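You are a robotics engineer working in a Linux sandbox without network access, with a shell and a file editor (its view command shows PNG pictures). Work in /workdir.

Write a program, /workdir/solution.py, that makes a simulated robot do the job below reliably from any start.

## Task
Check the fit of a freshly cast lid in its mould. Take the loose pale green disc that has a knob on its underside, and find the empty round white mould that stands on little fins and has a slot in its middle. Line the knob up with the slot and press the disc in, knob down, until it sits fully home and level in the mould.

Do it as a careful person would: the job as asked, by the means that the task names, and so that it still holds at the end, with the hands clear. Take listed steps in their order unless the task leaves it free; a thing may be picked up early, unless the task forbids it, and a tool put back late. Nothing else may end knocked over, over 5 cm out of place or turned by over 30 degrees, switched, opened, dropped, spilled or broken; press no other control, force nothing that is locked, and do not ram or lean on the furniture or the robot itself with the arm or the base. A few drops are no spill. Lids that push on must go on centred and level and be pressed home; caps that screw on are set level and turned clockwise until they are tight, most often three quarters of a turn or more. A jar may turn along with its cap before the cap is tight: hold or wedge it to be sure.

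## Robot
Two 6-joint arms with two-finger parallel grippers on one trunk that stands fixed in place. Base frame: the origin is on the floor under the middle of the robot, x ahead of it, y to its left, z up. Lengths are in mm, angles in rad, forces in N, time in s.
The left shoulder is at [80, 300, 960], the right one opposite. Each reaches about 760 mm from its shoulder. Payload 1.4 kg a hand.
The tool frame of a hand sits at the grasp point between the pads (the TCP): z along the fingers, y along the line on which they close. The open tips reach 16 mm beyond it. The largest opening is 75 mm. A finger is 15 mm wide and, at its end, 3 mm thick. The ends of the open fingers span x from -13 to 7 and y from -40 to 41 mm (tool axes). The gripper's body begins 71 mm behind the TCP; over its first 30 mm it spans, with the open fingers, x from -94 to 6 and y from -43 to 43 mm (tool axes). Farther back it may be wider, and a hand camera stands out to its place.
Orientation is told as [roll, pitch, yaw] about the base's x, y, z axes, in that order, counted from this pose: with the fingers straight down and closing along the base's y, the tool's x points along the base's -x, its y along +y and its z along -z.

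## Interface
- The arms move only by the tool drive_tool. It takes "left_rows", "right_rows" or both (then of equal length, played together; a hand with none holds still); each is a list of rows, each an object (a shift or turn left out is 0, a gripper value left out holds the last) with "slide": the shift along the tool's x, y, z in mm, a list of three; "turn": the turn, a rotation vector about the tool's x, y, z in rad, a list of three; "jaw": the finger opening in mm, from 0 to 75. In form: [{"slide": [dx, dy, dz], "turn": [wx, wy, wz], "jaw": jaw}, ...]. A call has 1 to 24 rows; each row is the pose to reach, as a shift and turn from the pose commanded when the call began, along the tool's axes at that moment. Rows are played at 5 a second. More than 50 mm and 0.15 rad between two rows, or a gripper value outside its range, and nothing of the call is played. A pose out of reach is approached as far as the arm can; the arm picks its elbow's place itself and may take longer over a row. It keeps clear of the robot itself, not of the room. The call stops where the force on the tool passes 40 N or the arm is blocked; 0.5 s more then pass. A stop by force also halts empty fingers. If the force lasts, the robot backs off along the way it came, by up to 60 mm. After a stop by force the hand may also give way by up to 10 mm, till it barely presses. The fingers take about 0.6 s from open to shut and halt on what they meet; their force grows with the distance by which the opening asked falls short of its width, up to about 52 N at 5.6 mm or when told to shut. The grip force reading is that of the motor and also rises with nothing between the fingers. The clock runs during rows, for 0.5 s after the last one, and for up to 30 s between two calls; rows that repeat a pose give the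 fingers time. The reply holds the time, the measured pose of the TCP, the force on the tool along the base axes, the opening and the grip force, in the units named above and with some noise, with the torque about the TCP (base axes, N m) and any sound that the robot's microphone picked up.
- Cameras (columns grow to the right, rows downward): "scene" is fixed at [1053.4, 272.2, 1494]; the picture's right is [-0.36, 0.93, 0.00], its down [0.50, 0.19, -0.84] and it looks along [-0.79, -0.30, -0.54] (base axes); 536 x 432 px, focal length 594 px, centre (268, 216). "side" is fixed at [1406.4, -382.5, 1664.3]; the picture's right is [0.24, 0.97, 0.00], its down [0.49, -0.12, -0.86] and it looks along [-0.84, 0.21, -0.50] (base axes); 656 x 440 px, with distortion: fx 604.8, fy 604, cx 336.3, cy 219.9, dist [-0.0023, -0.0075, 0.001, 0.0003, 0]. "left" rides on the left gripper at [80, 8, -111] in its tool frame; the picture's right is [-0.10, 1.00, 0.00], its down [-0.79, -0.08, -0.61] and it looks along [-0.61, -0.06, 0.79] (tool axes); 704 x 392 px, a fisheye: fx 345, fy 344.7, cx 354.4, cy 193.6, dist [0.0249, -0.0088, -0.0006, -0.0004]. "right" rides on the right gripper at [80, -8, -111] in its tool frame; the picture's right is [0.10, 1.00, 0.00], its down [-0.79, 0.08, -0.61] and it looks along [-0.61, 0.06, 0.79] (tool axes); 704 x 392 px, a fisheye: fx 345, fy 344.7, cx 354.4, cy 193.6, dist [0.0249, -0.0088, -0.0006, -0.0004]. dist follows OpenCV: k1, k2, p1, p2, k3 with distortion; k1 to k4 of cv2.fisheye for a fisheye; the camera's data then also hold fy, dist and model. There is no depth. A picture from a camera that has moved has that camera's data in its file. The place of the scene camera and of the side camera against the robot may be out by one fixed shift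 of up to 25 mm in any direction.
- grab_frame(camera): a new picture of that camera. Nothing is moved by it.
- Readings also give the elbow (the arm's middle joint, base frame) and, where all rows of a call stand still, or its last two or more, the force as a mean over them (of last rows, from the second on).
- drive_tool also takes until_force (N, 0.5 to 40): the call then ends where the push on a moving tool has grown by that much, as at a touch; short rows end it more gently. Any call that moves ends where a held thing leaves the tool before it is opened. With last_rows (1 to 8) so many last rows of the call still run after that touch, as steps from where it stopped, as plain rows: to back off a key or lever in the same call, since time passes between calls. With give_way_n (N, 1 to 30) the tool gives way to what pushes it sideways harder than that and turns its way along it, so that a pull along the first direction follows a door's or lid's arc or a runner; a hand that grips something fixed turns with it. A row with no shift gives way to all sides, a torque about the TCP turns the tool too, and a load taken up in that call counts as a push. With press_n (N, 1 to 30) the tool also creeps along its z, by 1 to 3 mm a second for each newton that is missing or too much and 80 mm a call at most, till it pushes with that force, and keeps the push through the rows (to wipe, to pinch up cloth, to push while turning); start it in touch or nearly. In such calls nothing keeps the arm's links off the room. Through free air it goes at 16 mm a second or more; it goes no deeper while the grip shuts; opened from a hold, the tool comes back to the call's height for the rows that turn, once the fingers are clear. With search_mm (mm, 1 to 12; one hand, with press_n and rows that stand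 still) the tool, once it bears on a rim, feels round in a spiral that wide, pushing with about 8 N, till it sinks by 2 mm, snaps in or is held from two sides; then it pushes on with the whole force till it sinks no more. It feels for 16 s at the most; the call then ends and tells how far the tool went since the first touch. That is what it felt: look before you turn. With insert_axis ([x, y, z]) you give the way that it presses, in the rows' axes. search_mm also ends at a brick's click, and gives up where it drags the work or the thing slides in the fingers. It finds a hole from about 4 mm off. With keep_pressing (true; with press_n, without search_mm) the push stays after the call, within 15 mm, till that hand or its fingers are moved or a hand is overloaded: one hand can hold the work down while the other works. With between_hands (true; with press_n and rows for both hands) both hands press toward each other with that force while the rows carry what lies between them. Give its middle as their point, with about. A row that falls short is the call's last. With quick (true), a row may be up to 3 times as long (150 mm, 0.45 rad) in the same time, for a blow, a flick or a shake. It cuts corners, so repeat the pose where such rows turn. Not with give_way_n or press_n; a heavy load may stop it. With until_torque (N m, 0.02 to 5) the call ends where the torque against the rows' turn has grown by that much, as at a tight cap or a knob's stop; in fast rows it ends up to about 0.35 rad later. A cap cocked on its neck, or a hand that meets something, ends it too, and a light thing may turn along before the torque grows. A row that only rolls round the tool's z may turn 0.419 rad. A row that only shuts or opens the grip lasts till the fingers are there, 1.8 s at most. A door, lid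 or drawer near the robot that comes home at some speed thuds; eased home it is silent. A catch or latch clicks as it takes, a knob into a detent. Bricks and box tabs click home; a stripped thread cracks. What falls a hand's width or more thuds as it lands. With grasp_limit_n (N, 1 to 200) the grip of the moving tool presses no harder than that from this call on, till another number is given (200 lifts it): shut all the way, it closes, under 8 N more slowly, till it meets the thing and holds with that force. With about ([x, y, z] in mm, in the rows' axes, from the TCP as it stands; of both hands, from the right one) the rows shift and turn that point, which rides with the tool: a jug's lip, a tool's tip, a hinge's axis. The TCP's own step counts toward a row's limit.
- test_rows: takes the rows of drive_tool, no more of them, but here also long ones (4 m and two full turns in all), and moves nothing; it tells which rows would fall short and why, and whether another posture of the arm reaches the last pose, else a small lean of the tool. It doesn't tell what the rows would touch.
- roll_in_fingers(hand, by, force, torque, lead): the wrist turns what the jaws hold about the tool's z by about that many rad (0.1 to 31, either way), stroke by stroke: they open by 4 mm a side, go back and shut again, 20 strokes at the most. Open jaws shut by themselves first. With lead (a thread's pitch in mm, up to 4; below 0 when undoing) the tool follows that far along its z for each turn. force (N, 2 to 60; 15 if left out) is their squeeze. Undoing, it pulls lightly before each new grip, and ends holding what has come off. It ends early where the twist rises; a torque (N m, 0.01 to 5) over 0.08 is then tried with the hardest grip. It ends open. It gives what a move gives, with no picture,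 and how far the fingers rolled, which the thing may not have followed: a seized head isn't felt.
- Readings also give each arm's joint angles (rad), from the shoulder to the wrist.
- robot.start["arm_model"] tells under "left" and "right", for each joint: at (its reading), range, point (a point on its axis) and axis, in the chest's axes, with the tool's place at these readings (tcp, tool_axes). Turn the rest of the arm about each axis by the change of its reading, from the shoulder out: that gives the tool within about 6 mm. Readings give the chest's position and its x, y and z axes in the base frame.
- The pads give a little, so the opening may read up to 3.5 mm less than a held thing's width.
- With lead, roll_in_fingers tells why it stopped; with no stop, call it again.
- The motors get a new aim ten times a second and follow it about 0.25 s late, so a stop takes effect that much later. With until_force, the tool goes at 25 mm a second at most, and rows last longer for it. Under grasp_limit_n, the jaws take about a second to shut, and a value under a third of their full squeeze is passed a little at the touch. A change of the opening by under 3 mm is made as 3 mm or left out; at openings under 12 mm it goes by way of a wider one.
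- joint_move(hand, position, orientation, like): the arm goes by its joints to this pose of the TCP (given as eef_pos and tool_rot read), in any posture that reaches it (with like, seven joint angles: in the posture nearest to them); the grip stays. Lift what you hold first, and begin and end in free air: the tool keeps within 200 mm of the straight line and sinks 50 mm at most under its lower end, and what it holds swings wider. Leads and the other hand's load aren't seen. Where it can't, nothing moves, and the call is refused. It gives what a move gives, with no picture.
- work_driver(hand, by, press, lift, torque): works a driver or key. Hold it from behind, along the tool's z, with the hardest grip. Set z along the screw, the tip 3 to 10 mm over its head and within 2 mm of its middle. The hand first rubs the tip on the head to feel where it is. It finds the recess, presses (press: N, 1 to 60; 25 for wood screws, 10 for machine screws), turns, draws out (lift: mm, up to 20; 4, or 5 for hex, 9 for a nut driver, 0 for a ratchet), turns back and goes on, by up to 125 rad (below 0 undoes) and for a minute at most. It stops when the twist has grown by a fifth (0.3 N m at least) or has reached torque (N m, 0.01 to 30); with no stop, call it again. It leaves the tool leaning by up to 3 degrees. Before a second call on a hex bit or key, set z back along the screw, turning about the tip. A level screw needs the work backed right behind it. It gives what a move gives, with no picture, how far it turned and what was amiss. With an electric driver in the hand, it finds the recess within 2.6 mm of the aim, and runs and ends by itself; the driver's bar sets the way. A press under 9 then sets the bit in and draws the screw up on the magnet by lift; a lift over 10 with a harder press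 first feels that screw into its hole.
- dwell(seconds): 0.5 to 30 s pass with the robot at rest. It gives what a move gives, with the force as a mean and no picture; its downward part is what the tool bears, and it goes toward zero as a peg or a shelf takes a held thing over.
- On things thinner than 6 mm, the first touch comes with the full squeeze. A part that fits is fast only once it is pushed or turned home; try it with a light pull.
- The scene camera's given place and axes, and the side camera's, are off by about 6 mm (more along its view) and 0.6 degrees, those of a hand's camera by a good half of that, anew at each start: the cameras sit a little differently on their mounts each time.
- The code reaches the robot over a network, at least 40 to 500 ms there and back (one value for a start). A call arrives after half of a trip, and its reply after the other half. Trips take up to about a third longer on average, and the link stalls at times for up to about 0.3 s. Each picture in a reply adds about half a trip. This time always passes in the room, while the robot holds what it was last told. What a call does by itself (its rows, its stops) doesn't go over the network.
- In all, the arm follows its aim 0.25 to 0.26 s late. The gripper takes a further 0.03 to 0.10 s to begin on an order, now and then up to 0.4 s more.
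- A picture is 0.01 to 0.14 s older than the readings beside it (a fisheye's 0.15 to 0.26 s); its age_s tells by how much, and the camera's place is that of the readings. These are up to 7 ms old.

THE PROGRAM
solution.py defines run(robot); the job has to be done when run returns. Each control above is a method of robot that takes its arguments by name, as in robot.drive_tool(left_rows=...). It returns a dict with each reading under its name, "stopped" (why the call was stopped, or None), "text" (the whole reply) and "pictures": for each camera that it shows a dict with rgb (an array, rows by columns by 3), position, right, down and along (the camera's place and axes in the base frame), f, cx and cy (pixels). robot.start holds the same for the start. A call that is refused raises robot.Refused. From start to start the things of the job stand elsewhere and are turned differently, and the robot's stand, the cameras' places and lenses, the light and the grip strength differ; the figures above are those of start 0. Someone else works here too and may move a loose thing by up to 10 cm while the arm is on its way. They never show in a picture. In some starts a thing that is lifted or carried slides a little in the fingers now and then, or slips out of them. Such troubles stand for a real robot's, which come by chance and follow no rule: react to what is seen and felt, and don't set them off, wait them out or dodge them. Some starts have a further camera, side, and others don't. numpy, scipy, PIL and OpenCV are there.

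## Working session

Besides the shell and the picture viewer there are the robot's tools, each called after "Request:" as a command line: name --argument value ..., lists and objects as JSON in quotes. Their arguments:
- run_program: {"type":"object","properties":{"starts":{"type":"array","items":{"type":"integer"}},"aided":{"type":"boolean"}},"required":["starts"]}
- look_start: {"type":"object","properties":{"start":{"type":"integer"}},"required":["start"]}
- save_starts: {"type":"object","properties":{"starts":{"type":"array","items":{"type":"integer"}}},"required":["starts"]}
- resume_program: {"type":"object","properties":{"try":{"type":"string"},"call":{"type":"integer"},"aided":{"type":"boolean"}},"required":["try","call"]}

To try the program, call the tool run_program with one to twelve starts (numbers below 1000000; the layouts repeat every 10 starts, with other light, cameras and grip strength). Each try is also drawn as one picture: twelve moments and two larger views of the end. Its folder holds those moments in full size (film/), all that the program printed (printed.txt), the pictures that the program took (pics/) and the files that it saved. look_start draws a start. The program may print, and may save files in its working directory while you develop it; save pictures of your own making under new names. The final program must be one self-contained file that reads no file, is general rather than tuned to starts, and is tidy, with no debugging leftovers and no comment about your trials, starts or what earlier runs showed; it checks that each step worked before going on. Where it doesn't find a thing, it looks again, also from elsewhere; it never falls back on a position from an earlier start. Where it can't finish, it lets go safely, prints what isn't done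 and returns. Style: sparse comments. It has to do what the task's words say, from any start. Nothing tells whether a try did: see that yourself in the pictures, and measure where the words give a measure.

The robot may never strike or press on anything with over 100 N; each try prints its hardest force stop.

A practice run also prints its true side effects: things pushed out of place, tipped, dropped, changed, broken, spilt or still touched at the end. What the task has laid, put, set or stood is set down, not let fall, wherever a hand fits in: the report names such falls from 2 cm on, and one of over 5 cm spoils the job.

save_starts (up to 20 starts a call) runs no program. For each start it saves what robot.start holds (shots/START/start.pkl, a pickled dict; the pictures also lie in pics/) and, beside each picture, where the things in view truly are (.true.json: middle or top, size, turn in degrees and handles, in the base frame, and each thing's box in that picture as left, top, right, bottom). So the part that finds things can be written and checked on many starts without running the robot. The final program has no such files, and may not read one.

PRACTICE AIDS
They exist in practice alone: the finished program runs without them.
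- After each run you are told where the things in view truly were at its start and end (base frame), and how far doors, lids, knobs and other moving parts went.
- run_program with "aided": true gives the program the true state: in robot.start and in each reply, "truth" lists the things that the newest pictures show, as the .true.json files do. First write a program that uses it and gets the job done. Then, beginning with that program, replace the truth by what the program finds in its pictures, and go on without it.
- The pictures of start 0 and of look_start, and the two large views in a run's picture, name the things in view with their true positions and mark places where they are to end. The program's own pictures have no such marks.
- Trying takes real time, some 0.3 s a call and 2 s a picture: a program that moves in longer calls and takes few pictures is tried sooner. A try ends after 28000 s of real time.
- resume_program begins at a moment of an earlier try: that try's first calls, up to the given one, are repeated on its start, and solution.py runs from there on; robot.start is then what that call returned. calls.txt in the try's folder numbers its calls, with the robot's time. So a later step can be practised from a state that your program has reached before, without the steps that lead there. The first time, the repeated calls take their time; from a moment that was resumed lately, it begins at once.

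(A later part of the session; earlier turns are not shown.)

```bash
cd /workdir && wc -l src/*.py && cat src/e_job.py
```

```text
  127 src/a_geom.py
  290 src/b_vision.py
  197 src/c_world.py
  295 src/d_sight.py
   29 src/dev.py
  609 src/e_job.py
   17 src/x1.py
   89 src/x2.py
   71 src/x3.py
   41 src/x4.py
   15 src/x5.py
    4 src/x6.py
   21 src/x7.py
    4 src/x8.py
 1809 total
SQUEEZE, PINCH, HOVER, CAMERA_R, EASY_REACH = 62.0, 32.0, 27.0, 18.0, 625.0
TURNS, TILTS = np.radians(np.arange(0, 360, 5)), np.radians(np.arange(-6, 59, 4))
# Tool poses in the disc's frame that grip it across its rim, by turn and tilt.
GRASPS = np.array([[pose(-Z * DISC_T / 2, leaning(a, t)) @ pose(-GRIP) for t in TILTS] for a in TURNS])


def hand_points(jaw):
    """Balls that stand for the hand, as rows of middle and radius."""
    edges = np.vstack([FINGER[1:], segment(FINGER[3], FINGER[4], 4)[0], segment(FINGER[4], FINGER[5], 3)[0]])
    half = np.vstack([edges + Y * jaw / 2, [[8, 43, -71], [-94, 43, -71], [11, 72, -60], [8, 0, -71]]])
    camera = [[80, 0, -111, CAMERA_R], [50, 0, -115, 12]]
    return np.vstack([np.pad(np.vstack([half, half * [1, -1, 1]]), ((0, 0), (0, 1))), camera])


class Job(Scene):
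    def __init__(self, robot):
        super().__init__(robot)
        self.arm, self.mould_sure, self.pressed = self.arms[0], False, False
        self.last_seen, self.mould_place, self.home = None, None, None
        self.spots, self.front, self.failed_grasps = [], math.inf, []

    # Moving about

    def clearance(self, T, jaw=OPEN, loads=False):
        """The least gap between the hand and the bench or mould; with loads, the disc counts too."""
        balls, things = hand_points(jaw), [(self.mould(), MOULD_R, 0)]
        if loads and self.held is not None:
            underside = apply(self.held, np.vstack([RING[::10] * DISC_R - Z * DISC_T, KNOB_TIP]))
            balls = np.vstack([balls, np.pad(underside, ((0, 0), (0, 1)))])
        elif loads and self.last_seen is not None:
            things.append((self.plate(), DISC_R, DISC_R * math.sin(slope(self.plate()))))
        P = apply_all(T, balls[:, :3])
        gap = P[..., 2] - self.bench()
        for M, radius, top in things:
            gap = np.minimum(gap, np.maximum(norm(P[..., :2] - M[:2, 3], axis=-1) - radius, P[..., 2] - M[2, 3] - top))
        return (gap - balls[:, 3]).min(-1)

    def travel(self, arm, goal, jaw=None):
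        """Go to the goal in joint space, raising the shoulder where the way isn't clear. A load is carried low."""
        end, up = arm.joints(goal), -0.004 * SHOULDER
        path = np.linspace(arm.q, end, 2 + int(abs(end - arm.q).max() / 0.04))

        def lift(q):
            for k in range(0 if self.held is None else -20, 80):
                if self.clearance(arm.pose_at(q + k * up), arm.jaw, True) > (16 if self.held is None or k < 0 else 9):
                    break
            return k

        lifts = [lift(q) for q in path]
        lifts = [max(lifts[max(i - 2, 0):i + 3]) for i in range(len(path))]
        arm.follow([q + k * up for q, k in zip(path, lifts)] + [end], 30, jaw)

    def park(self, arm):
        if not arm.parked:
            goal = pose(arm.base + [210, 0, 75], leaning(0, deg(15)))
            self.travel(arm, goal) if arm.tool()[0, 3] > goal[0, 3] + 120 else arm.go(goal, 25)
            arm.parked = True

    def use(self, arm):
        if arm is not self.arm:
            self.park(self.arm)
        self.arm = arm
        return arm

    def nearest(self, p):
        return min(self.arms, key=lambda arm: arm.distance(p))

    def survey(self, arm, p, far, elevation, aside=0.0):
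        """Take a picture of p from about that distance, elevation and side."""
        poses, costs = [], []
        for more in range(0, 400, 25):
            for higher in range(-18, 40, 6):
                for share in (1, 0.5, 0):
                    a, e = arm.azimuth(p) + aside * share, deg(max(12, elevation + higher))
                    eye = p + (far + more) * (Z * math.sin(e) - heading(a) * math.cos(e))
                    poses.append(pose(eye, leaning(a, deg(69) - e)) @ pose(-arm.mount[:3, 3]))
                    costs.append(more / 40 + abs(higher) / 5 + abs(aside) * (1 - share) * 4)
        poses = np.array(poses)
        fine = (arm.room(poses) > 8) & (self.clearance(poses, OPEN, True) > 14)
        if not fine.any():
            raise Setback("no place to look from")
        self.travel(arm, poses[np.where(fine, costs, np.inf).argmin()], OPEN if self.held is None else None)
        return arm.view()

    def all_views(self, widely):
        """Pictures of the bench with their cameras' poses: the fixed ones, or a sweep of both hands."""
        if not widely:
            for arm in self.arms:
                self.park(arm)
            yield from ((view, view.given) for view in self.fixed_views())
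            return
        for arm in self.arms:
            for azimuth in (0.4, -0.1, -0.6):
                p = arm.base * [1, 1, 0] + 560 * heading(azimuth * np.sign(arm.base[1])) + Z * self.bench()
                yield self.survey(self.use(arm), p, 380, 38), arm.camera()

    # Finding things

    def check_mould(self, arm):
        for far, elevation, aside in ((260, 36, 0), (210, 28, 0.4), (260, 36, -0.4)):
            view = self.survey(arm, self.mould()[:3, 3], far, elevation, aside)
            if not self.see_mould(arm, view):
                found = self.search_mould(view, arm.camera())
                if not found:
                    continue
                self.guess_mould(max(found, key=lambda f: f[0])[1], 15)
                if not self.see_mould(arm, view):
                    continue
            return True
        return False

    def find_mould(self):
        if self.mould_place is not None and self.check_mould(self.arm):
            return
        for widely in (False, True):
            found = [f for view, camera in self.all_views(widely) for f in self.search_mould(view, camera)]
            for _, M in sorted(found, key=lambda f: -f[0])[:3]:
                self.guess_mould(M, 20)
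                if self.check_mould(self.use(self.nearest(M[:3, 3]))):
                    return
        raise Setback("the mould isn't to be seen")

    def check_disc_at_mould(self, arm, near):
        views = []
        for far, elevation, aside in ((220, 44, 0), (200, 20, 0.5), (200, 20, -0.5), (190, 28, 0)):
            view = self.survey(arm, near, far, elevation, aside)
            self.see_mould(arm, view)
            views.append((view, arm.camera()))
        D = self.best_in_all(views, near)
        if D is not None:
            self.guess_disc(D, 3)
            self.see_disc(arm, view)
            for aside in (0.5, -0.5):
                view = self.survey(arm, D[:3, 3], 190, 15, aside)
                self.see_mould(arm, view)
                self.see_disc(arm, view)
        return D is not None

    def check_disc(self, arm):
        """Look at the disc from several sides, till its place and the knob's direction are known."""
        hits = misses = 0
        for far, elevation, aside in ((280, 36, 0), (200, 17, 0.5), (200, 17, -0.5),
                                      (200, 22, 0), (230, 15, 0.9), (230, 15, -0.9)):
            near = self.plate()[:3, 3]
            view = self.survey(arm, near, far, elevation, aside)
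            self.see_mould(arm, view)
            if not (hits and self.see_disc(arm, view)):
                if hits:
                    view = self.survey(arm, near, 320, 40)
                found, hits = self.search_disc(view, arm.camera(), near, 170), 0
                if found:
                    self.guess_disc(max(found, key=lambda f: f[0])[1], 12)
                if self.to_mould(self.plate()[:3, 3]) < 70:
                    return self.check_disc_at_mould(arm, self.plate()[:3, 3])
                if not (found and self.see_disc(arm, view)):
                    misses += 1
                    if misses > 1:
                        return False
                    continue
            hits += 1
            if hits > 2 and (self.knob_known() or not self.upright):
                break
        return hits > 1

    def find_disc(self):
        if self.last_seen is None or not self.check_disc(self.use(self.nearest(self.last_seen))):
            near = self.mould()[:3, 3] if self.last_seen is None else self.last_seen
            if not any(self.try_sightings(widely, near) for widely in (False, True)):
                raise Setback("the disc isn't to be seen")
        self.last_seen = self.plate()[:3, 3]

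    def try_sightings(self, widely, near):
        found = [f for view, camera in self.all_views(widely) for f in self.search_disc(view, camera, near, 700)]
        for _, D in sorted(found, key=lambda f: -f[0])[:3]:
            self.guess_disc(D, 20)
            if self.check_disc(self.use(self.nearest(D[:3, 3]))):
                return True
        return False

    def find_spots(self):
        """Bare places on the bench where the disc can be stood: level with the nearer of the two things, or nearer."""
        disc, views = self.plate()[:3, 3], [(view, view.given) for view in self.fixed_views()]
        self.front = min(self.front, disc[0], self.mould()[0, 3])
        view = self.survey(self.arm, np.array([self.front, 0, self.bench()]), 340, 45)
        self.see_mould(self.arm, view)
        view.solids = {}
        views.append((view, self.arm.camera()))

        def bare(p):
            P = p + np.vstack([RING[::6] * r for r in (15, 35, 55)])
            P = P[norm((P - disc)[:, :2], axis=1) > 80]
            shades = [view.sample(view.light, apply(inv(camera), P)) for view, camera in views]
            return not len(P) or any(len(s) > 0.8 * len(P) and s.min() > 0.7 and np.ptp(s) < 0.2 for s in shades)

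        self.spots = [disc]
        for y in range(-320, 321, 40):
            for x in np.arange(self.front, min(self.front - 1, 490), -45):
                if not bare(np.array([x, y, self.bench()])):
                    break
                self.spots.append(np.array([x, y, self.bench()]))
        note('spots', ' '.join('%d,%d' % (p[0], p[1]) for p in self.spots))

    # Choosing grasps. A margin below zero rules a pose out.

    def margin(self, arm, T):
        return np.minimum(arm.room(T) - 3, 4 * (self.clearance(T) - 1))

    def sight(self, arm, T):
        """By how much the line from the hand's camera to its grip passes the mould."""
        P, M = apply_all(T, np.linspace(arm.mount[:3, 3], GRIP, 10)), self.mould()
        return np.maximum(norm(P[..., :2] - M[:2, 3], axis=-1) - MOULD_R, P[..., 2] - M[2, 3]).min(-1)

    def pick_margin(self, arm, T):
        margins = [self.margin(arm, backed(T, back)) for back in (0, 25, 55)]
        return np.minimum(np.min(margins + [arm.room(raised(T, 10)) - 3, 2 * self.sight(arm, T)], 0), 15)

    def failures(self, T):
        """How often a grasp much like T has failed."""
        return sum((norm((T - F)[..., :3, 3], axis=-1) < 15) & (norm((T - F)[..., :3, :3], axis=(-2, -1)) < 0.5)
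                   for F in self.failed_grasps)

    def insert_margin(self, arm, G, flip):
        T = self.mould() @ turn(Z * flip) @ G
        tilt = np.degrees(np.arccos(-G[..., 2, 2])) * np.sign(-G[..., 2, 0])
        q, room = arm.solve(raised(T, 34))
        margin = np.minimum(np.minimum(room, arm.room(raised(T, 9))) - 5, 4 * (self.clearance(raised(T, 17)) - 3))
        margin = np.minimum(np.minimum(margin, 2 * (tilt - 31)), 20)
        return np.where(margin > 0, margin * (1 - 0.015 * abs(tilt - 43) - 0.15 * abs(q[..., 4])), margin)

    def insert_margins(self, arm, G):
        return np.maximum(self.insert_margin(arm, G, 0), self.insert_margin(arm, G, math.pi))

    def stands(self):
        """Places to stand the disc on, and for each turn and place how well a new grasp leads into the mould."""
        places = [p for p in self.spots if self.to_mould(p) > 115 and not self.in_the_way(p)]
        S = np.array([pose([p[0], p[1], self.bench() + UPRIGHT[1]]) for p in places])
        if not places:
            raise Setback("no place to stand the disc")
        margins = {arm: self.pick_margin(arm, S[:, None, None] @ GRASPS) for arm in self.arms}
        worth = []
        for arm in self.arms:
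            onward = self.insert_margins(arm, GRASPS) - 2 * (arm is not self.arm)
            worth.append([np.where(m > 0, onward + 0.5 * m, m - 500).max((1, 2))
                          for m in (np.roll(margins[arm], -k, 1) for k in range(len(TURNS)))])
        return S, margins, np.max(worth, 0)

    def choose_grasp(self, arms):
        """The arm and grasp that lead into the mould best, at once or by way of standing the disc up anew."""
        _, margins, worth = self.stands()
        options = []
        for arm in arms:
            here = self.pick_margin(arm, self.disc() @ GRASPS)
            direct = self.insert_margins(arm, GRASPS) if self.knob_known() else -1
            stand = np.max([np.where(m > 0, np.minimum(worth[k], 20)[:, None, None] + 0.3 * m, -1e4).max(0)
                            for k in range(len(TURNS)) for m in [np.roll(margins[arm], -k, 1)]], 0)
            upright = 0.1 * np.degrees(abs(TILTS - deg(42)))
            value = np.where(direct > 3, 30 + direct, stand - upright) + 0.8 * here - 3 * (arm is not self.arm)
            value = np.where((here > 0) & (self.failures(self.disc() @ GRASPS) < 2), value, -1e5)
            i = np.unravel_index(value.argmax(), value.shape)
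            note('option', arm.side, value[i], 'here', here[i], 'direct', np.broadcast_to(direct, value.shape)[i], 'stand', stand[i], np.degrees([TURNS[i[0]], TILTS[i[1]]]))
            options.append((value[i], arm, GRASPS[i]))
        value, arm, G = max(options, key=lambda option: option[0])
        return (arm, G) if value > -5e3 else (None, None)

    # The steps

    def too_far(self):
        return self.nearest(self.mould()[:3, 3]).distance(self.mould()[:3, 3]) > EASY_REACH + 25

    def in_the_way(self, p):
        """Whether a disc at p would be hit when the mould is drawn nearer."""
        M = self.mould()[:3, 3]
        lane = M - np.outer(np.arange(0, 240, 20), heading(self.nearest(M).azimuth(M)))
        return self.too_far() and norm((lane - p)[:, :2], axis=1).min() < 115

    def draw_mould(self):
        """Pinch the mould's wall and slide it to where a hand can work over it."""
        arm = self.use(self.nearest(self.mould()[:3, 3]))
        if not self.check_mould(arm):
            raise Setback("the mould isn't to be seen")
        M, azimuth, options = self.mould(), arm.azimuth(self.mould()[:3, 3]), []
        for side in (1, -1):
            for skew in (0.05, 0.12, 0.2, 0.3):
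                p = M[:3, 3] + heading(azimuth + side * (math.pi / 2 + 0.2 + skew)) * (RECESS_R + MOULD_R) / 2 - 4 * Z
                for tilt in range(40, 66):
                    T = pose(p, leaning(azimuth + side * 0.2, deg(tilt))) @ pose(-FINGERTIP)
                    options.append((min(arm.room(raised(T, 14)), 7) - 20 * skew - 0.5 * tilt, inv(M) @ T))
        G = max(options, key=lambda option: option[0])[1]
        self.travel(arm, backed(raised(M @ G, 18), 20), PINCH)
        for height in (12, 4, 0, 0, 0):
            if not self.see_mould(arm, arm.view()):
                arm.lift(25)
                raise Setback("the mould has moved")
            miss = apply(self.mould() @ G, FINGERTIP) - apply(arm.tool(), FINGERTIP)
            note('pinching', height, miss)
            if not height and miss[2] > -1.2 and norm(miss) < 4:
                break
            arm.go(raised(self.mould() @ G, height), 4, free=height > 0)
        if self.home is None:
            self.home = self.mould()
        self.mould_sure = False
        arm.fingers(9.5)
        self.guess_mould(self.mould(), 8)
        self.see_mould(arm, arm.view())
        note('pinch', arm.jaw, diff(self.mould() @ G, arm.tool()), truths())
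        if arm.jaw > 10:
            before, M = arm.tool(), self.mould()
            twisted = (diff(M, self.home)[5] + math.pi / 4) % (math.pi / 2) - math.pi / 4
            goal = pose(heading(azimuth) * (EASY_REACH - arm.distance(M[:3, 3])) + Z / 2) @ M @ turn(Z * twisted)
            arm.go(goal @ inv(M) @ before, 5, free=False)
            self.guess_mould(arm.tool() @ inv(before) @ M, 8)
            note('drawn', truths())
        arm.fingers(PINCH)
        arm.lift(25)

    def astray(self):
        return self.home is not None and self.to_mould(self.home[:3, 3]) > 24

    def return_mould(self, arm):
        """Push the mould back to where it stood, with a finger to either side of its middle."""
        way = (self.home - self.mould())[:3, 3] * [1, 1, 0]
        azimuth, gap = math.atan2(way[1], way[0]), 50
        p = self.home[:3, 3] - unit(way) * (math.sqrt(MOULD_R ** 2 - gap ** 2 / 4) + 4) - 7 * Z
        heel = FINGER[1] * [1, 0, 1]
        poses = np.array([pose(p, leaning(azimuth, deg(tilt))) @ pose(-heel) for tilt in range(42, 58, 2)])
        T = poses[np.argmax(np.minimum(arm.room(poses), 6))]
        self.travel(arm, pose(-way - 22 * unit(way)) @ T, gap)
        self.see_mould(arm, arm.view())
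        arm.go(pose((self.mould() - self.home)[:3, 3] - 6 * unit(way)) @ T, 5)
        arm.go(T, 5, free=False)
        self.guess_mould(pose(way - 4 * unit(way)) @ self.mould(), 8)
        arm.go(pose(-25 * unit(way)) @ arm.tool(), 8)
        note('returned', truths())

    def touch_pose(self, arm, p, above):
        """The steepest pose that has the fingertips at p and leaves room to come down on it."""
        poses = np.array([pose(p, leaning(arm.azimuth(p), deg(tilt))) @ pose(-FINGERTIP) for tilt in range(24, 64, 2)])
        return poses[np.argmax(np.minimum(arm.room(raised(poses, above)), 12))]

    def right_disc(self):
        """Rock a disc that lies tipped on the mould up onto its knob, by its high side."""
        D = self.plate()
        arm, low = self.use(self.nearest(D[:3, 3])), heading(low_side(D))
        tilts = np.linspace(slope(D), deg(2), 6)
        arc = [apply(D, KNOB_TIP) + rot(np.cross(Z, low) * tilt) @ (-22 * low - KNOB_TIP) for tilt in tilts]
        T = pose(-arc[-1]) @ self.touch_pose(arm, arc[-1], 36)
        self.travel(arm, pose(arc[0] + 22 * Z) @ T, 0)
        self.see_mould(arm, arm.view())
        shift = self.plate()[:3, 3] - D[:3, 3]
        arm.follow([arm.joints(pose(p + shift) @ T) for p in [arc[0] + 5 * Z] + arc], 2.5, free=False)
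        arm.lift(35, 4)
        note('righted', truths())

    def rake_disc(self):
        """Pull a disc that can't be gripped where it lies nearer, by its near edge."""
        D = self.plate()
        arm = self.use(self.nearest(D[:3, 3]))
        toward = -heading(arm.azimuth(D[:3, 3]))
        top = D[:3, 3] + 24 * unit(toward - D[:3, 2] * (toward @ D[:3, 2]))
        p = np.append(top[:2], self.bench() + 9 + MOULD_H * (self.to_mould(top) < MOULD_R))
        high = top[2] - p[2] + 14
        T = self.touch_pose(arm, p, high)
        self.travel(arm, raised(T, high), 0)
        arm.go(T, 4, free=False)
        pull = np.linspace(0, 50, 12)
        arm.push([pose(toward * s) @ T for s in pull], [toward - 2 * Z] * len(pull))
        arm.lift(55)
        note('raked', truths())

    def pick(self, arm, G):
        self.failed_grasps.append(self.disc() @ G)
        self.travel(arm, backed(self.disc() @ G, 55), OPEN)
        G = inv(self.plate()) @ self.disc() @ G
        for back in (20, 0, 0, 0, None):
            if not self.see_disc(arm, arm.view()):
                arm.go(backed(arm.tool(), 45))
                raise Setback("the disc has moved")
            goal = self.plate() @ G
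            miss = abs(diff(goal, arm.tool())[:3])
            note('approach', back, diff(goal, arm.tool()) * [1, 1, 1, 57, 57, 57], truths())
            if back is None or (miss < [2.0, 1.6, 2.5]).all():
                break
            if miss[2] < 2.5:
                arm.trim(arm.tool()[:3, 3], goal[:3, 3] - arm.tool()[:3, 3])
            else:
                arm.go(backed(goal, back), 8 if miss[2] > 8 else 4)
        held = inv(arm.tool()) @ self.disc()
        arm.fingers(SQUEEZE)
        if not 65 < arm.jaw < 71:
            self.let_go(arm)
            raise Setback("the fingers didn't close on the disc's rim")
        self.held, self.pressed = held, False
        arm.lift(10 if self.upright else 14)
        self.watch(arm)
        self.failed_grasps.pop()

    def watch(self, arm, needed=True):
        """Fix the held disc and the mould in one picture; tell whether the mould was seen."""
        view = arm.view()
        self.last_seen = (arm.tool() @ self.held)[:3, 3]
        if arm.jaw < SQUEEZE + 1.5:
            raise Setback("the disc has slipped out")
        if not self.see_held(arm, view) and needed:
            self.votes[:] = 0
            raise Setback("the disc has shifted in the fingers")
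        return self.see_mould(arm, view)

    def let_go(self, arm):
        arm.fingers(OPEN)
        if self.held is not None:
            D = arm.tool() @ self.held
            self.guess_disc(D, 4)
            self.last_seen, self.held = D[:3, 3], None
        arm.go(raised(backed(arm.tool(), 45), 4), free=False)

    def stand(self, arm):
        """Stand the disc on its knob, turned so that a better grasp can be had."""
        S, _, worth = self.stands()
        D = S @ np.array([turn(Z * a) for a in TURNS])[:, None]
        margin = self.pick_margin(arm, D @ inv(self.held))
        way = norm(S[:, :2, 3] - self.last_seen[:2], axis=1)
        value = np.where(margin > 0, worth + 0.5 * margin - way / 100, margin - 1e4)
        D = D[np.unravel_index(value.argmax(), value.shape)]
        note('stand', value.max(), D[:3, 3], math.degrees(math.atan2(D[1, 0], D[0, 0])))
        self.travel(arm, raised(D, 12) @ inv(self.held))
        for height in (4, -0.5):
            self.watch(arm, False)
            arm.go(raised(D, height) @ inv(self.held), 3, free=height > 0)
        self.watch(arm, False)
        self.let_go(arm)
        note('stood', truths())

    def insert(self, arm):
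        """Bring the knob over the slot by sight, lower it in and let the disc down into the recess."""
        flip = max((0, math.pi), key=lambda a: self.insert_margin(arm, inv(self.held), a))

        def slot():
            return self.mould() @ turn(Z * flip)

        def over(height):
            return raised(slot(), height) @ inv(self.held)

        def look():
            if not self.watch(arm):
                self.mould_sure = False
                raise Setback("the mould has moved")
            D = inv(slot()) @ arm.tool() @ self.held
            note('REL tip', apply(D, KNOB_TIP), np.degrees(diff(np.eye(4), D)[3:]), truths())
            return D

        def centre(D, point, across, bounds, heights, free):
            for _ in range(8):
                miss = np.array([0, across]) - apply(D, point)[:2]
                if not heights[0] < D[2, 3] < heights[1]:
                    arm.lift(np.mean(heights) - D[2, 3], 3, free)
                elif (abs(miss) > bounds).any():
                    arm.trim(apply(slot() @ D, point), slot()[:2, :2] @ miss, free)
                else:
                    break
                D = look()
            return D

        back = heading(low_side(over(0))) * 45
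        self.travel(arm, pose(-back) @ over(36))
        look()
        arm.go(over(35), 8)
        look()
        for across in (0, 0, 0.8, -0.8, 0):
            arm.go(over(HOVER + 1), 4)
            D = look()
            if norm(diff(np.eye(4), D)[3:]) > deg(2):
                arm.go(over(HOVER + 1), 4)
                D = look()
            D = centre(D, KNOB_TIP, across, [1.0, 0.35], (HOVER - 4, HOVER + 5), True)
            arm.lift(14 - D[2, 3], 3)
            D = look()
            if apply(D, KNOB_TIP)[2] < -RECESS_D - 2.4:
                break
            arm.lift(HOVER + 2 - D[2, 3], 4)
            look()
        else:
            self.votes[:] = 0
            raise Setback("the knob didn't find the slot")
        lowest = max(5, -apply(inv(self.held), hand_points(arm.jaw)[:-2, :3])[:, 2].min())
        D = centre(D, 0 * Z, 0, [0.6, 1.2], (lowest - 2, lowest + 4), False)
        if D[2, 3] > 17:
            raise Setback("the knob is stuck in the slot")
        self.let_go(arm)
        note('released', truths())

    def inspect(self, arm):
        for elevation, aside in ((26, 0), (32, 0.4), (32, -0.4)):
            D = self.see_seated(arm, self.survey(arm, self.mould()[:3, 3], 195, elevation, aside))
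            if D is not None:
                return D
        return None

    def press(self, arm, D):
        """Press on the disc with the shut fingers; if it sits cocked, rub it towards its low side too."""
        way = heading(low_side(self.mould() @ D)) * (slope(D) > deg(1.5))
        p = apply(self.mould(), D[:3, 3]) - 10 * way + Z * 10 * math.sin(slope(D))
        T = self.touch_pose(arm, p, 22)
        self.travel(arm, raised(T, 20), 0)
        self.see_seated(arm, arm.view())
        arm.go(raised(T, 1), 4, free=False)
        rub, down = [0, 0, 0, 0.3, 0.6, 1, 1, 1], [1, 2, 3, 3, 3, 3, 3, 3]
        arm.push([pose(r * (3 * way - Z * norm(way))) @ T for r in rub],
                 [2.5 * r * way - f * Z for r, f in zip(rub, down)])
        note('rubbed', apply(arm.tool(), FINGERTIP) - p, arm.reply[arm.side + '_wrist_force'], truths())
        arm.push([arm.tool()] * 5, [-f * Z for f in (5, 6, 6, 3, 0)])
        note('pressed', apply(arm.tool(), FINGERTIP) - p, truths())
        arm.lift(25)
        self.pressed = True

    def seat(self):
        """Press the disc home. Tells whether it is home; False if it isn't down in the mould at all."""
        near = self.home is None and self.arm.distance(self.mould()[:3, 3]) < 680
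        arm = self.arm if near else self.use(self.nearest(self.mould()[:3, 3]))
        slack = 1
        for _ in range(8):
            D = self.inspect(arm)
            note('INSPECT', truths())
            if D is None or D[2, 3] > 12:
                return False
            if not (self.pressed and D[2, 3] < 1.1 * slack and slope(D) < deg(1.8) * slack):
                self.press(arm, D)
            elif self.astray():
                self.return_mould(arm)
                slack = 3
            else:
                return True
        raise Setback("the disc doesn't go fully home")

    def step(self):
        """Take the job one step further from wherever it stands; tell whether it is done."""
        if self.held is not None:
            if self.mould_sure and self.knob_known() and self.insert_margins(self.arm, inv(self.held)) > -2:
                self.insert(self.arm)
            else:
                self.stand(self.arm)
            return False
        if self.last_seen is not None and self.to_mould(self.last_seen) < 45 and self.seat():
            return True
        if not self.mould_sure:
            self.find_mould()
            self.mould_sure, self.mould_place = True, self.mould()[:3, 3]
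        self.find_disc()
        if self.to_mould(self.last_seen) < 8 and self.last_seen[2] < self.mould()[2, 3] + 8:
            return False
        if self.too_far() and not self.in_the_way(self.last_seen):
            self.draw_mould()
            return False
        if not self.spots:
            self.find_spots()
        arm, G = self.choose_grasp(self.arms)
        if arm is not None and arm is not self.arm:
            if not self.check_disc(self.use(arm)):
                raise Setback("the disc has moved")
            arm, G = self.choose_grasp([arm])
        if arm is not None:
            self.pick(arm, G)
        elif self.to_mould(self.plate()[:3, 3]) < MOULD_R:
            self.right_disc()
        else:
            self.rake_disc()
        return False

    def recover(self):
        arm = self.arm
        self.guess_mould(self.mould(), 4)
        if self.held is not None and arm.jaw < SQUEEZE + 1.5:
            arm.lift(30)
            self.let_go(arm)
        elif self.held is not None:
            arm.lift(15)

    def finish(self):
        """Leave nothing in the hand, and the hands clear."""
        for attempt in range(4):
            try:
                if attempt:
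                    self.recover()
                if self.held is not None:
                    self.stand(self.arm)
                self.park(self.arm)
                return
            except (Setback, self.robot.Refused) as setback:
                print("Setback:", setback)


def run(robot):
    job, done, setbacks = Job(robot), False, 0
    for _ in range(45):
        try:
            if setbacks:
                job.recover()
            done, setbacks = job.step(), 0
        except (Setback, robot.Refused) as setback:
            setbacks += 1
            print("Setback:", setback)
            note('SETBACK', str(setback), truths())
        if done or setbacks > 7:
            break
    job.finish()
    print("The disc sits home and level in the mould." if done else "Not done: the disc isn't home in the mould.")
    if job.astray():
        print("Not done: the mould isn't back where it stood.")
```

```bash
cd /workdir && cat src/a_geom.py src/c_world.py
```

```text
"""Seat the knobbed disc in its slotted mould.

Both things are found by fitting their outlines to pictures. The disc is gripped across its rim, its knob is
steered into the slot by the hand's camera, and it is let go, pressed home and inspected.
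Lengths are in mm, angles in rad, poses are 4 x 4 matrices.
"""
import copy
import math

import cv2
import numpy as np
from numpy.linalg import inv, norm

# The disc: origin in its top face, x along the knob, which is half an ellipse.
DISC_R, DISC_T, KNOB_LONG, KNOB_DEEP, KNOB_THICK = 35.25, 4.5, 14.65, 21.75, 2.44
TIPPED = math.atan2(KNOB_DEEP, DISC_R - 2.7)
# The mould: origin in the plane of its rim, x along the slot.
MOULD_R, MOULD_H, PLATE_T, BEVEL, RECESS_R, RECESS_D = 48.0, 34.9, 9.35, 1.9, 35.4, 4.75
SLOT_LONG, SLOT_WIDE, FIN_R, FIN_THICK = 15.6, 3.15, 47.0, 2.4
# The robot.
UPPER_ARM, FOREARM, WRIST_LINK, FOREARM_BEND, MAX_STRETCH = 264.0, 252.2, 74.0, math.atan2(60, 245), 509.0
WRIST_TO_TCP = np.array([44, 0, 166.3])
JOINT_RANGE = np.array([[-2.5, -1.535, 0.04, -1.535, -1.535, -2.059], [2.5, 2.059, 3.05, 1.535, 1.535, 2.059]])
FINGER = np.array([[-35.7, 1.2, -20], [-6.0, -0.2, 13.2], [5.5, 0.2, 15.7], [6.75, 2.6, 15.5], [6.85, 7.55, -12.4],
                   [6.9, 21.15, -45]])
FINGERTIP = np.array([6.3, 0, 15.6])
OPEN = 75.0
BENCH_GUESS = 900.0

X, Y, Z = np.eye(3)
SHOULDER = np.eye(6)[1]
DOWN = np.diag([-1.0, 1, -1])
deg = math.radians


def rot(w):
    return cv2.Rodrigues(np.asarray(w, float))[0]


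def pose(p=(0, 0, 0), R=np.eye(3)):
    T = np.eye(4)
    T[:3, :3], T[:3, 3] = R, p
    return T


def turn(w):
    return pose(R=rot(w))


def raised(T, height):
    return pose(Z * height) @ T


def backed(T, distance):
    return T @ pose(-Z * distance)


def twist(x):
    return pose(x[:3], rot(x[3:]))


def diff(A, B):
    """The twist that takes A to B, in A's axes."""
    D = inv(A) @ B
    return np.concatenate([D[:3, 3], cv2.Rodrigues(D[:3, :3])[0].ravel()])


def apply(T, P):
    return P @ T[:3, :3].T + T[:3, 3]


def apply_all(T, P):
    return P @ np.swapaxes(T[..., :3, :3], -1, -2) + T[..., None, :3, 3]


def unit(v):
    return v / np.maximum(norm(v, axis=-1, keepdims=True), 1e-9)


def heading(a):
    return np.array([math.cos(a), math.sin(a), 0])


def leaning(azimuth, tilt):
    """The tool's axes with the fingers leaning out by tilt towards azimuth."""
    return rot(Z * azimuth) @ rot(-Y * tilt) @ DOWN


def slope(T):
    return math.acos(np.clip(T[2, 2], -1, 1))


def low_side(T):
    return math.atan2(T[1, 2], T[0, 2])


def forward(q, base):
    swing, pitch = rot(Z * q[0]), q[1] + q[2] + q[3] - math.pi
    angles, links = np.array([q[1], q[1] + q[2] - FOREARM_BEND, pitch]), [UPPER_ARM, FOREARM, -WRIST_LINK]
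    R = swing @ rot(Y * pitch) @ rot(X * q[4]) @ rot(Z * q[5]) @ DOWN
    return pose(base + swing @ [20 + np.sin(angles) @ links, 0, np.cos(angles) @ links] + R @ WRIST_TO_TCP, R)


def inverse(T, base):
    """Joint angles for tool poses, and by how much each pose lies beyond the stretched arm."""
    x, y, z = np.moveaxis(T[..., :3, 3] - T[..., :3, :3] @ WRIST_TO_TCP - base, -1, 0)
    swing, M = np.arctan2(y, x), T[..., :3, :3] @ DOWN
    c, s = np.cos(swing)[..., None], np.sin(swing)[..., None]
    out, side = c * M[..., 0, :] + s * M[..., 1, :], c * M[..., 1, :] - s * M[..., 0, :]
    pitch = np.arctan2(out[..., 2], M[..., 2, 2])
    r, z = np.hypot(x, y) - 20 + WRIST_LINK * np.sin(pitch), z + WRIST_LINK * np.cos(pitch)
    far = np.hypot(r, z)
    d = np.clip(far, 20, UPPER_ARM + FOREARM - 0.01)
    shoulder = np.arctan2(r, z) - np.arccos((UPPER_ARM ** 2 + d * d - FOREARM ** 2) / (2 * UPPER_ARM * d))
    elbow = FOREARM_BEND + np.arccos((d * d - UPPER_ARM ** 2 - FOREARM ** 2) / (2 * UPPER_ARM * FOREARM))
    yaw, roll = np.arcsin(np.clip(-side[..., 2], -1, 1)), np.arctan2(side[..., 0], side[..., 1])
    q = np.stack([swing, shoulder, elbow, pitch - shoulder - elbow + math.pi, yaw, roll], -1)
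    return q, np.maximum(0.0, far - d)


def joint_room(q):
    """How far the arm is from its limits, roughly in mm."""
    bend = np.maximum(0, q[..., 2] - FOREARM_BEND)
    stretch = np.sqrt(UPPER_ARM ** 2 + FOREARM ** 2 + 2 * UPPER_ARM * FOREARM * np.cos(bend))
    return np.minimum(MAX_STRETCH - stretch, 150 * np.minimum(q - JOINT_RANGE[0], JOINT_RANGE[1] - q).min(-1))


class Setback(Exception):
    """A step didn't work; the job is taken up again from a fresh look."""


class Estimate:
    """Kalman filter over each arm's joint errors (a fixed and a wandering part), the bench height and the things."""
    BENCH, MOULD, DISC = 24, slice(25, 28), slice(28, 33)
    WANDER, PLAY = deg(0.4), deg(0.08)

    def __init__(self):
        arm = [deg(1.5)] + [deg(2.8)] * 5 + [self.WANDER] * 6
        self.x, self.P = np.zeros(33), np.diag(np.array(arm * 2 + [6] + [0] * 8) ** 2)
        self.x[self.BENCH] = BENCH_GUESS

    def reset(self, part, value, spread):
        self.x[part], self.P[part], self.P[:, part] = value, 0, 0
        self.P[part, part] = np.diag(np.square(spread))

    def moved(self, first, way):
        part, keep = slice(first + 6, first + 12), math.exp(-way / 1.5)
        self.x[part] *= keep
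        self.P[part] *= keep
        self.P[:, part] *= keep
        self.P[part, part] += np.eye(6) * (self.WANDER ** 2 * (1 - keep ** 2) + self.PLAY ** 2 * min(1, way / 0.01))

    def linearise(self, seen):
        T = seen(self.x)
        return T, np.column_stack([diff(T, seen(self.x + e * 1e-3)) * 1e3 for e in np.eye(len(self.x))])

    def predict(self, seen):
        T, J = self.linearise(seen)
        return T, J @ self.P @ J.T

    def update(self, seen, T, noise):
        before = self.x
        for _ in range(3):
            G, J = self.linearise(seen)
            gain = self.P @ J.T @ inv(J @ self.P @ J.T + noise)
            self.x = before + gain @ (diff(G, T) + J @ (self.x - before))
        self.P = self.P - gain @ J @ self.P
        self.P = (self.P + self.P.T) / 2


class Arm:
    """Takes true tool poses and drives the joints to them, pushing through their friction."""
    FRICTION = np.array([4, 12, 12, 12, 8, 7]) * 1e-3
    STIFFNESS = np.array([80, 80, 80, 13, 13, 13]) * 1e3

    def __init__(self, robot, side, estimate):
        self.robot, self.side, self.estimate = robot, side, estimate
        self.first, self.sign = (0, 1) if side == "left" else (12, -1)
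        self.base = np.round(robot.start["chest position"], -1) + [60, 300 * self.sign, 0]
        self.q, self.parked = None, False
        self.read(robot.start)
        self.aim, self.lag = self.q, np.array([self.FRICTION, -self.FRICTION])
        picture = robot.grab_frame(camera=side)["pictures"][side]
        self.mount, self.mount_score = inv(forward(self.q, self.base)) @ View(picture).given, 0.0
        self.view(picture)

    def read(self, reply):
        """The tool's pose and the joint angles are both read coarsely; together they are finer."""
        roll, pitch, yaw = reply[self.side + "_tool_rot"]
        T = pose(reply[self.side + "_eef_pos"], rot(Z * yaw) @ rot(Y * pitch) @ rot(X * roll) @ DOWN)
        q = inverse(T, self.base)[0]
        a = reply[self.side + "_joint angles"]
        gap = np.array([-self.sign * a[0], a[1], a[3], a[4], self.sign * (a[5] - math.pi / 2), self.sign * a[6]]) - q
        if abs(gap).max() < 0.03:
            T = forward(q, self.base)
            J = np.column_stack([diff(T, forward(q + e * 1e-3, self.base)) * 1e3 for e in np.eye(6)])
            q = q + np.linalg.solve(J.T @ stiffness(0.2, 1e-3) @ J * 6e-4 ** 2 + np.eye(6), gap)
        if self.q is not None:
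            self.estimate.moved(self.first, norm(q - self.q))
        self.q, self.jaw, self.reply = q, reply[self.side + "_gripper_width"], reply

    def view(self, picture=None):
        """A picture of the hand's camera. The open fingers in it tell how the camera sits on its mount."""
        view = View(picture or self.robot.grab_frame(camera=self.side)["pictures"][self.side])
        if self.jaw > OPEN - 1 and self.mount_score < 0.88:
            fit = view.refine(finger_model(self.jaw), inv(self.mount), stiffness(7, 0.005), (12, 8, 5, 3, 2, 1.2, 0.7))
            if fit.score > max(0.55, self.mount_score):
                self.mount, self.mount_score = inv(fit.T), fit.score
        view.mask_hand(self.mount, self.jaw)
        return view

    def errors(self, x=None):
        x = self.estimate.x if x is None else x
        return x[self.first:self.first + 6] + x[self.first + 6:self.first + 12]

    def pose_at(self, q, x=None):
        return forward(q + self.errors(x), self.base)

    def tool(self):
        return self.pose_at(self.q)

    def camera(self, x=None):
        return self.pose_at(self.q, x) @ self.mount

    def solve(self, T):
        q, beyond = inverse(T, self.base)
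        q = q - self.errors()
        return q, joint_room(q) - beyond

    def room(self, T):
        return self.solve(T)[1]

    def joints(self, T):
        q, room = self.solve(T)
        if room < 0:
            raise Setback("a pose is out of the %s arm's reach" % self.side)
        return q

    def azimuth(self, p):
        return math.atan2(p[1] - self.base[1], p[0] - self.base[0])

    def distance(self, p):
        return norm(p[:2] - self.base[:2])

    def jacobian(self, q, point):
        here = apply(self.pose_at(q), point)
        return np.column_stack([apply(self.pose_at(q + e * 1e-3), point) - here for e in np.eye(6)]) * 1e3

    def divide(self, knots, pace, angle):
        path = []
        for a, b in zip(knots, knots[1:]):
            d = diff(forward(a, self.base), forward(b, self.base))
            path += list(np.linspace(a, b, 1 + math.ceil(max(norm(d[:3]) / pace, norm(d[3:]) / angle, 0.01)))[1:])
        return path

    def send(self, aims, jaw=None):
        aims = self.divide([self.aim] + aims, 45, 0.135)
        for i in range(0, len(aims), 24):
            start, rows = forward(self.aim, self.base), []
            for q in aims[i:i + 24]:
                d = diff(start, forward(q, self.base))
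                rows.append({"slide": d[:3].tolist(), "turn": d[3:].tolist(), **({} if jaw is None else {"jaw": jaw})})
            self.read(self.robot.drive_tool(**{self.side + "_rows": rows}))
            self.aim, self.parked, stopped = q, False, self.reply["stopped"]
            if stopped:
                self.settle()
                raise Setback("the %s arm was stopped: %s" % (self.side, stopped))

    def settle(self):
        """Bring the arm's command to where the arm is."""
        reply, self.aim = self.reply, self.q
        if "now the measured one" not in reply["text"]:
            self.read(self.robot.joint_move(hand=self.side, position=list(reply[self.side + "_eef_pos"]),
                                            orientation=list(reply[self.side + "_tool_rot"]),
                                            like=list(reply[self.side + "_joint angles"])))

    def follow(self, knots, pace=30.0, jaw=None, free=True):
        """Pass through the joint angles at pace mm a row. In free air, what is left short tunes the push."""
        path = self.divide([self.q] + list(knots), pace, min(0.1, pace / 200))
        marks, n = np.vstack([self.q, path]), len(path)
        ways = [np.sign(d) * (abs(d) > 1.5e-3) for d in (marks[min(i + 3, n)] - marks[max(i - 2, 0)] for i in range(n))]
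        rest = np.clip(self.lag.mean(0), -self.FRICTION / 3, self.FRICTION / 3)
        aims = [q + np.select([way > 0, way < 0], list(self.lag), rest) for q, way in zip(path, ways)]
        self.send(aims + aims[-1:] * 2 + [path[-1] + rest], jaw)
        short = path[-1] - self.q
        note('moved', self.side, n, np.round(short * 1e3), 'jaw', self.jaw)
        if free and abs(short).max() > 0.06:
            self.settle()
            raise Setback("the %s arm fell short of its goal" % self.side)
        if free:
            share = 0.15 * abs(ways[-1]) + 0.35 * np.clip([ways[-1], -ways[-1]], 0, 1)
            most = 2.5 * self.FRICTION
            self.lag = np.clip(self.lag + share * np.clip(short, -0.008, 0.008), -most, most)

    def go(self, goal, pace=8.0, **options):
        """A straight line to the goal."""
        here, end = self.tool(), self.joints(goal)
        d = diff(here, goal)
        n = math.ceil(norm(d[:3]) / max(pace, 15) + 0.01)
        q, room = self.solve(np.array([here @ twist(d * i / n) for i in range(1, n + 1)]))
        self.follow(list(q[:-1][room[:-1] > 0]) + [end], pace, **options)

    def trim(self, point, shift, free=True):
        """Shift a point by the wrist alone, which is finer than the whole arm. Given x and y only, z is left open."""
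        J = self.jacobian(self.q, apply(inv(self.tool()), point))[:len(shift), 3:5]
        self.follow([self.q + np.r_[0, 0, 0, np.linalg.lstsq(J, shift, rcond=0.1)[0], 0]], 4, free=free)

    def lift(self, height, pace=8.0, free=False):
        """Up or down by the shoulder alone, which needs no room to reach."""
        self.follow([self.q + SHOULDER * height / self.jacobian(self.q, FINGERTIP)[2, 1]], pace, free=free)

    def push(self, poses, forces):
        """Pass through the poses, aiming so far beyond each that the soft joints give the fingertips its force."""
        aims = []
        for T, force in zip(poses, forces):
            q = self.joints(T)
            give = self.jacobian(q, FINGERTIP).T @ force / self.STIFFNESS
            aims.append(q + self.lag.mean(0) + give + np.clip(give / 2, -self.FRICTION / 2, self.FRICTION / 2))
        self.send(aims)

    def fingers(self, jaw):
        self.send([self.aim] * 4, jaw)
```

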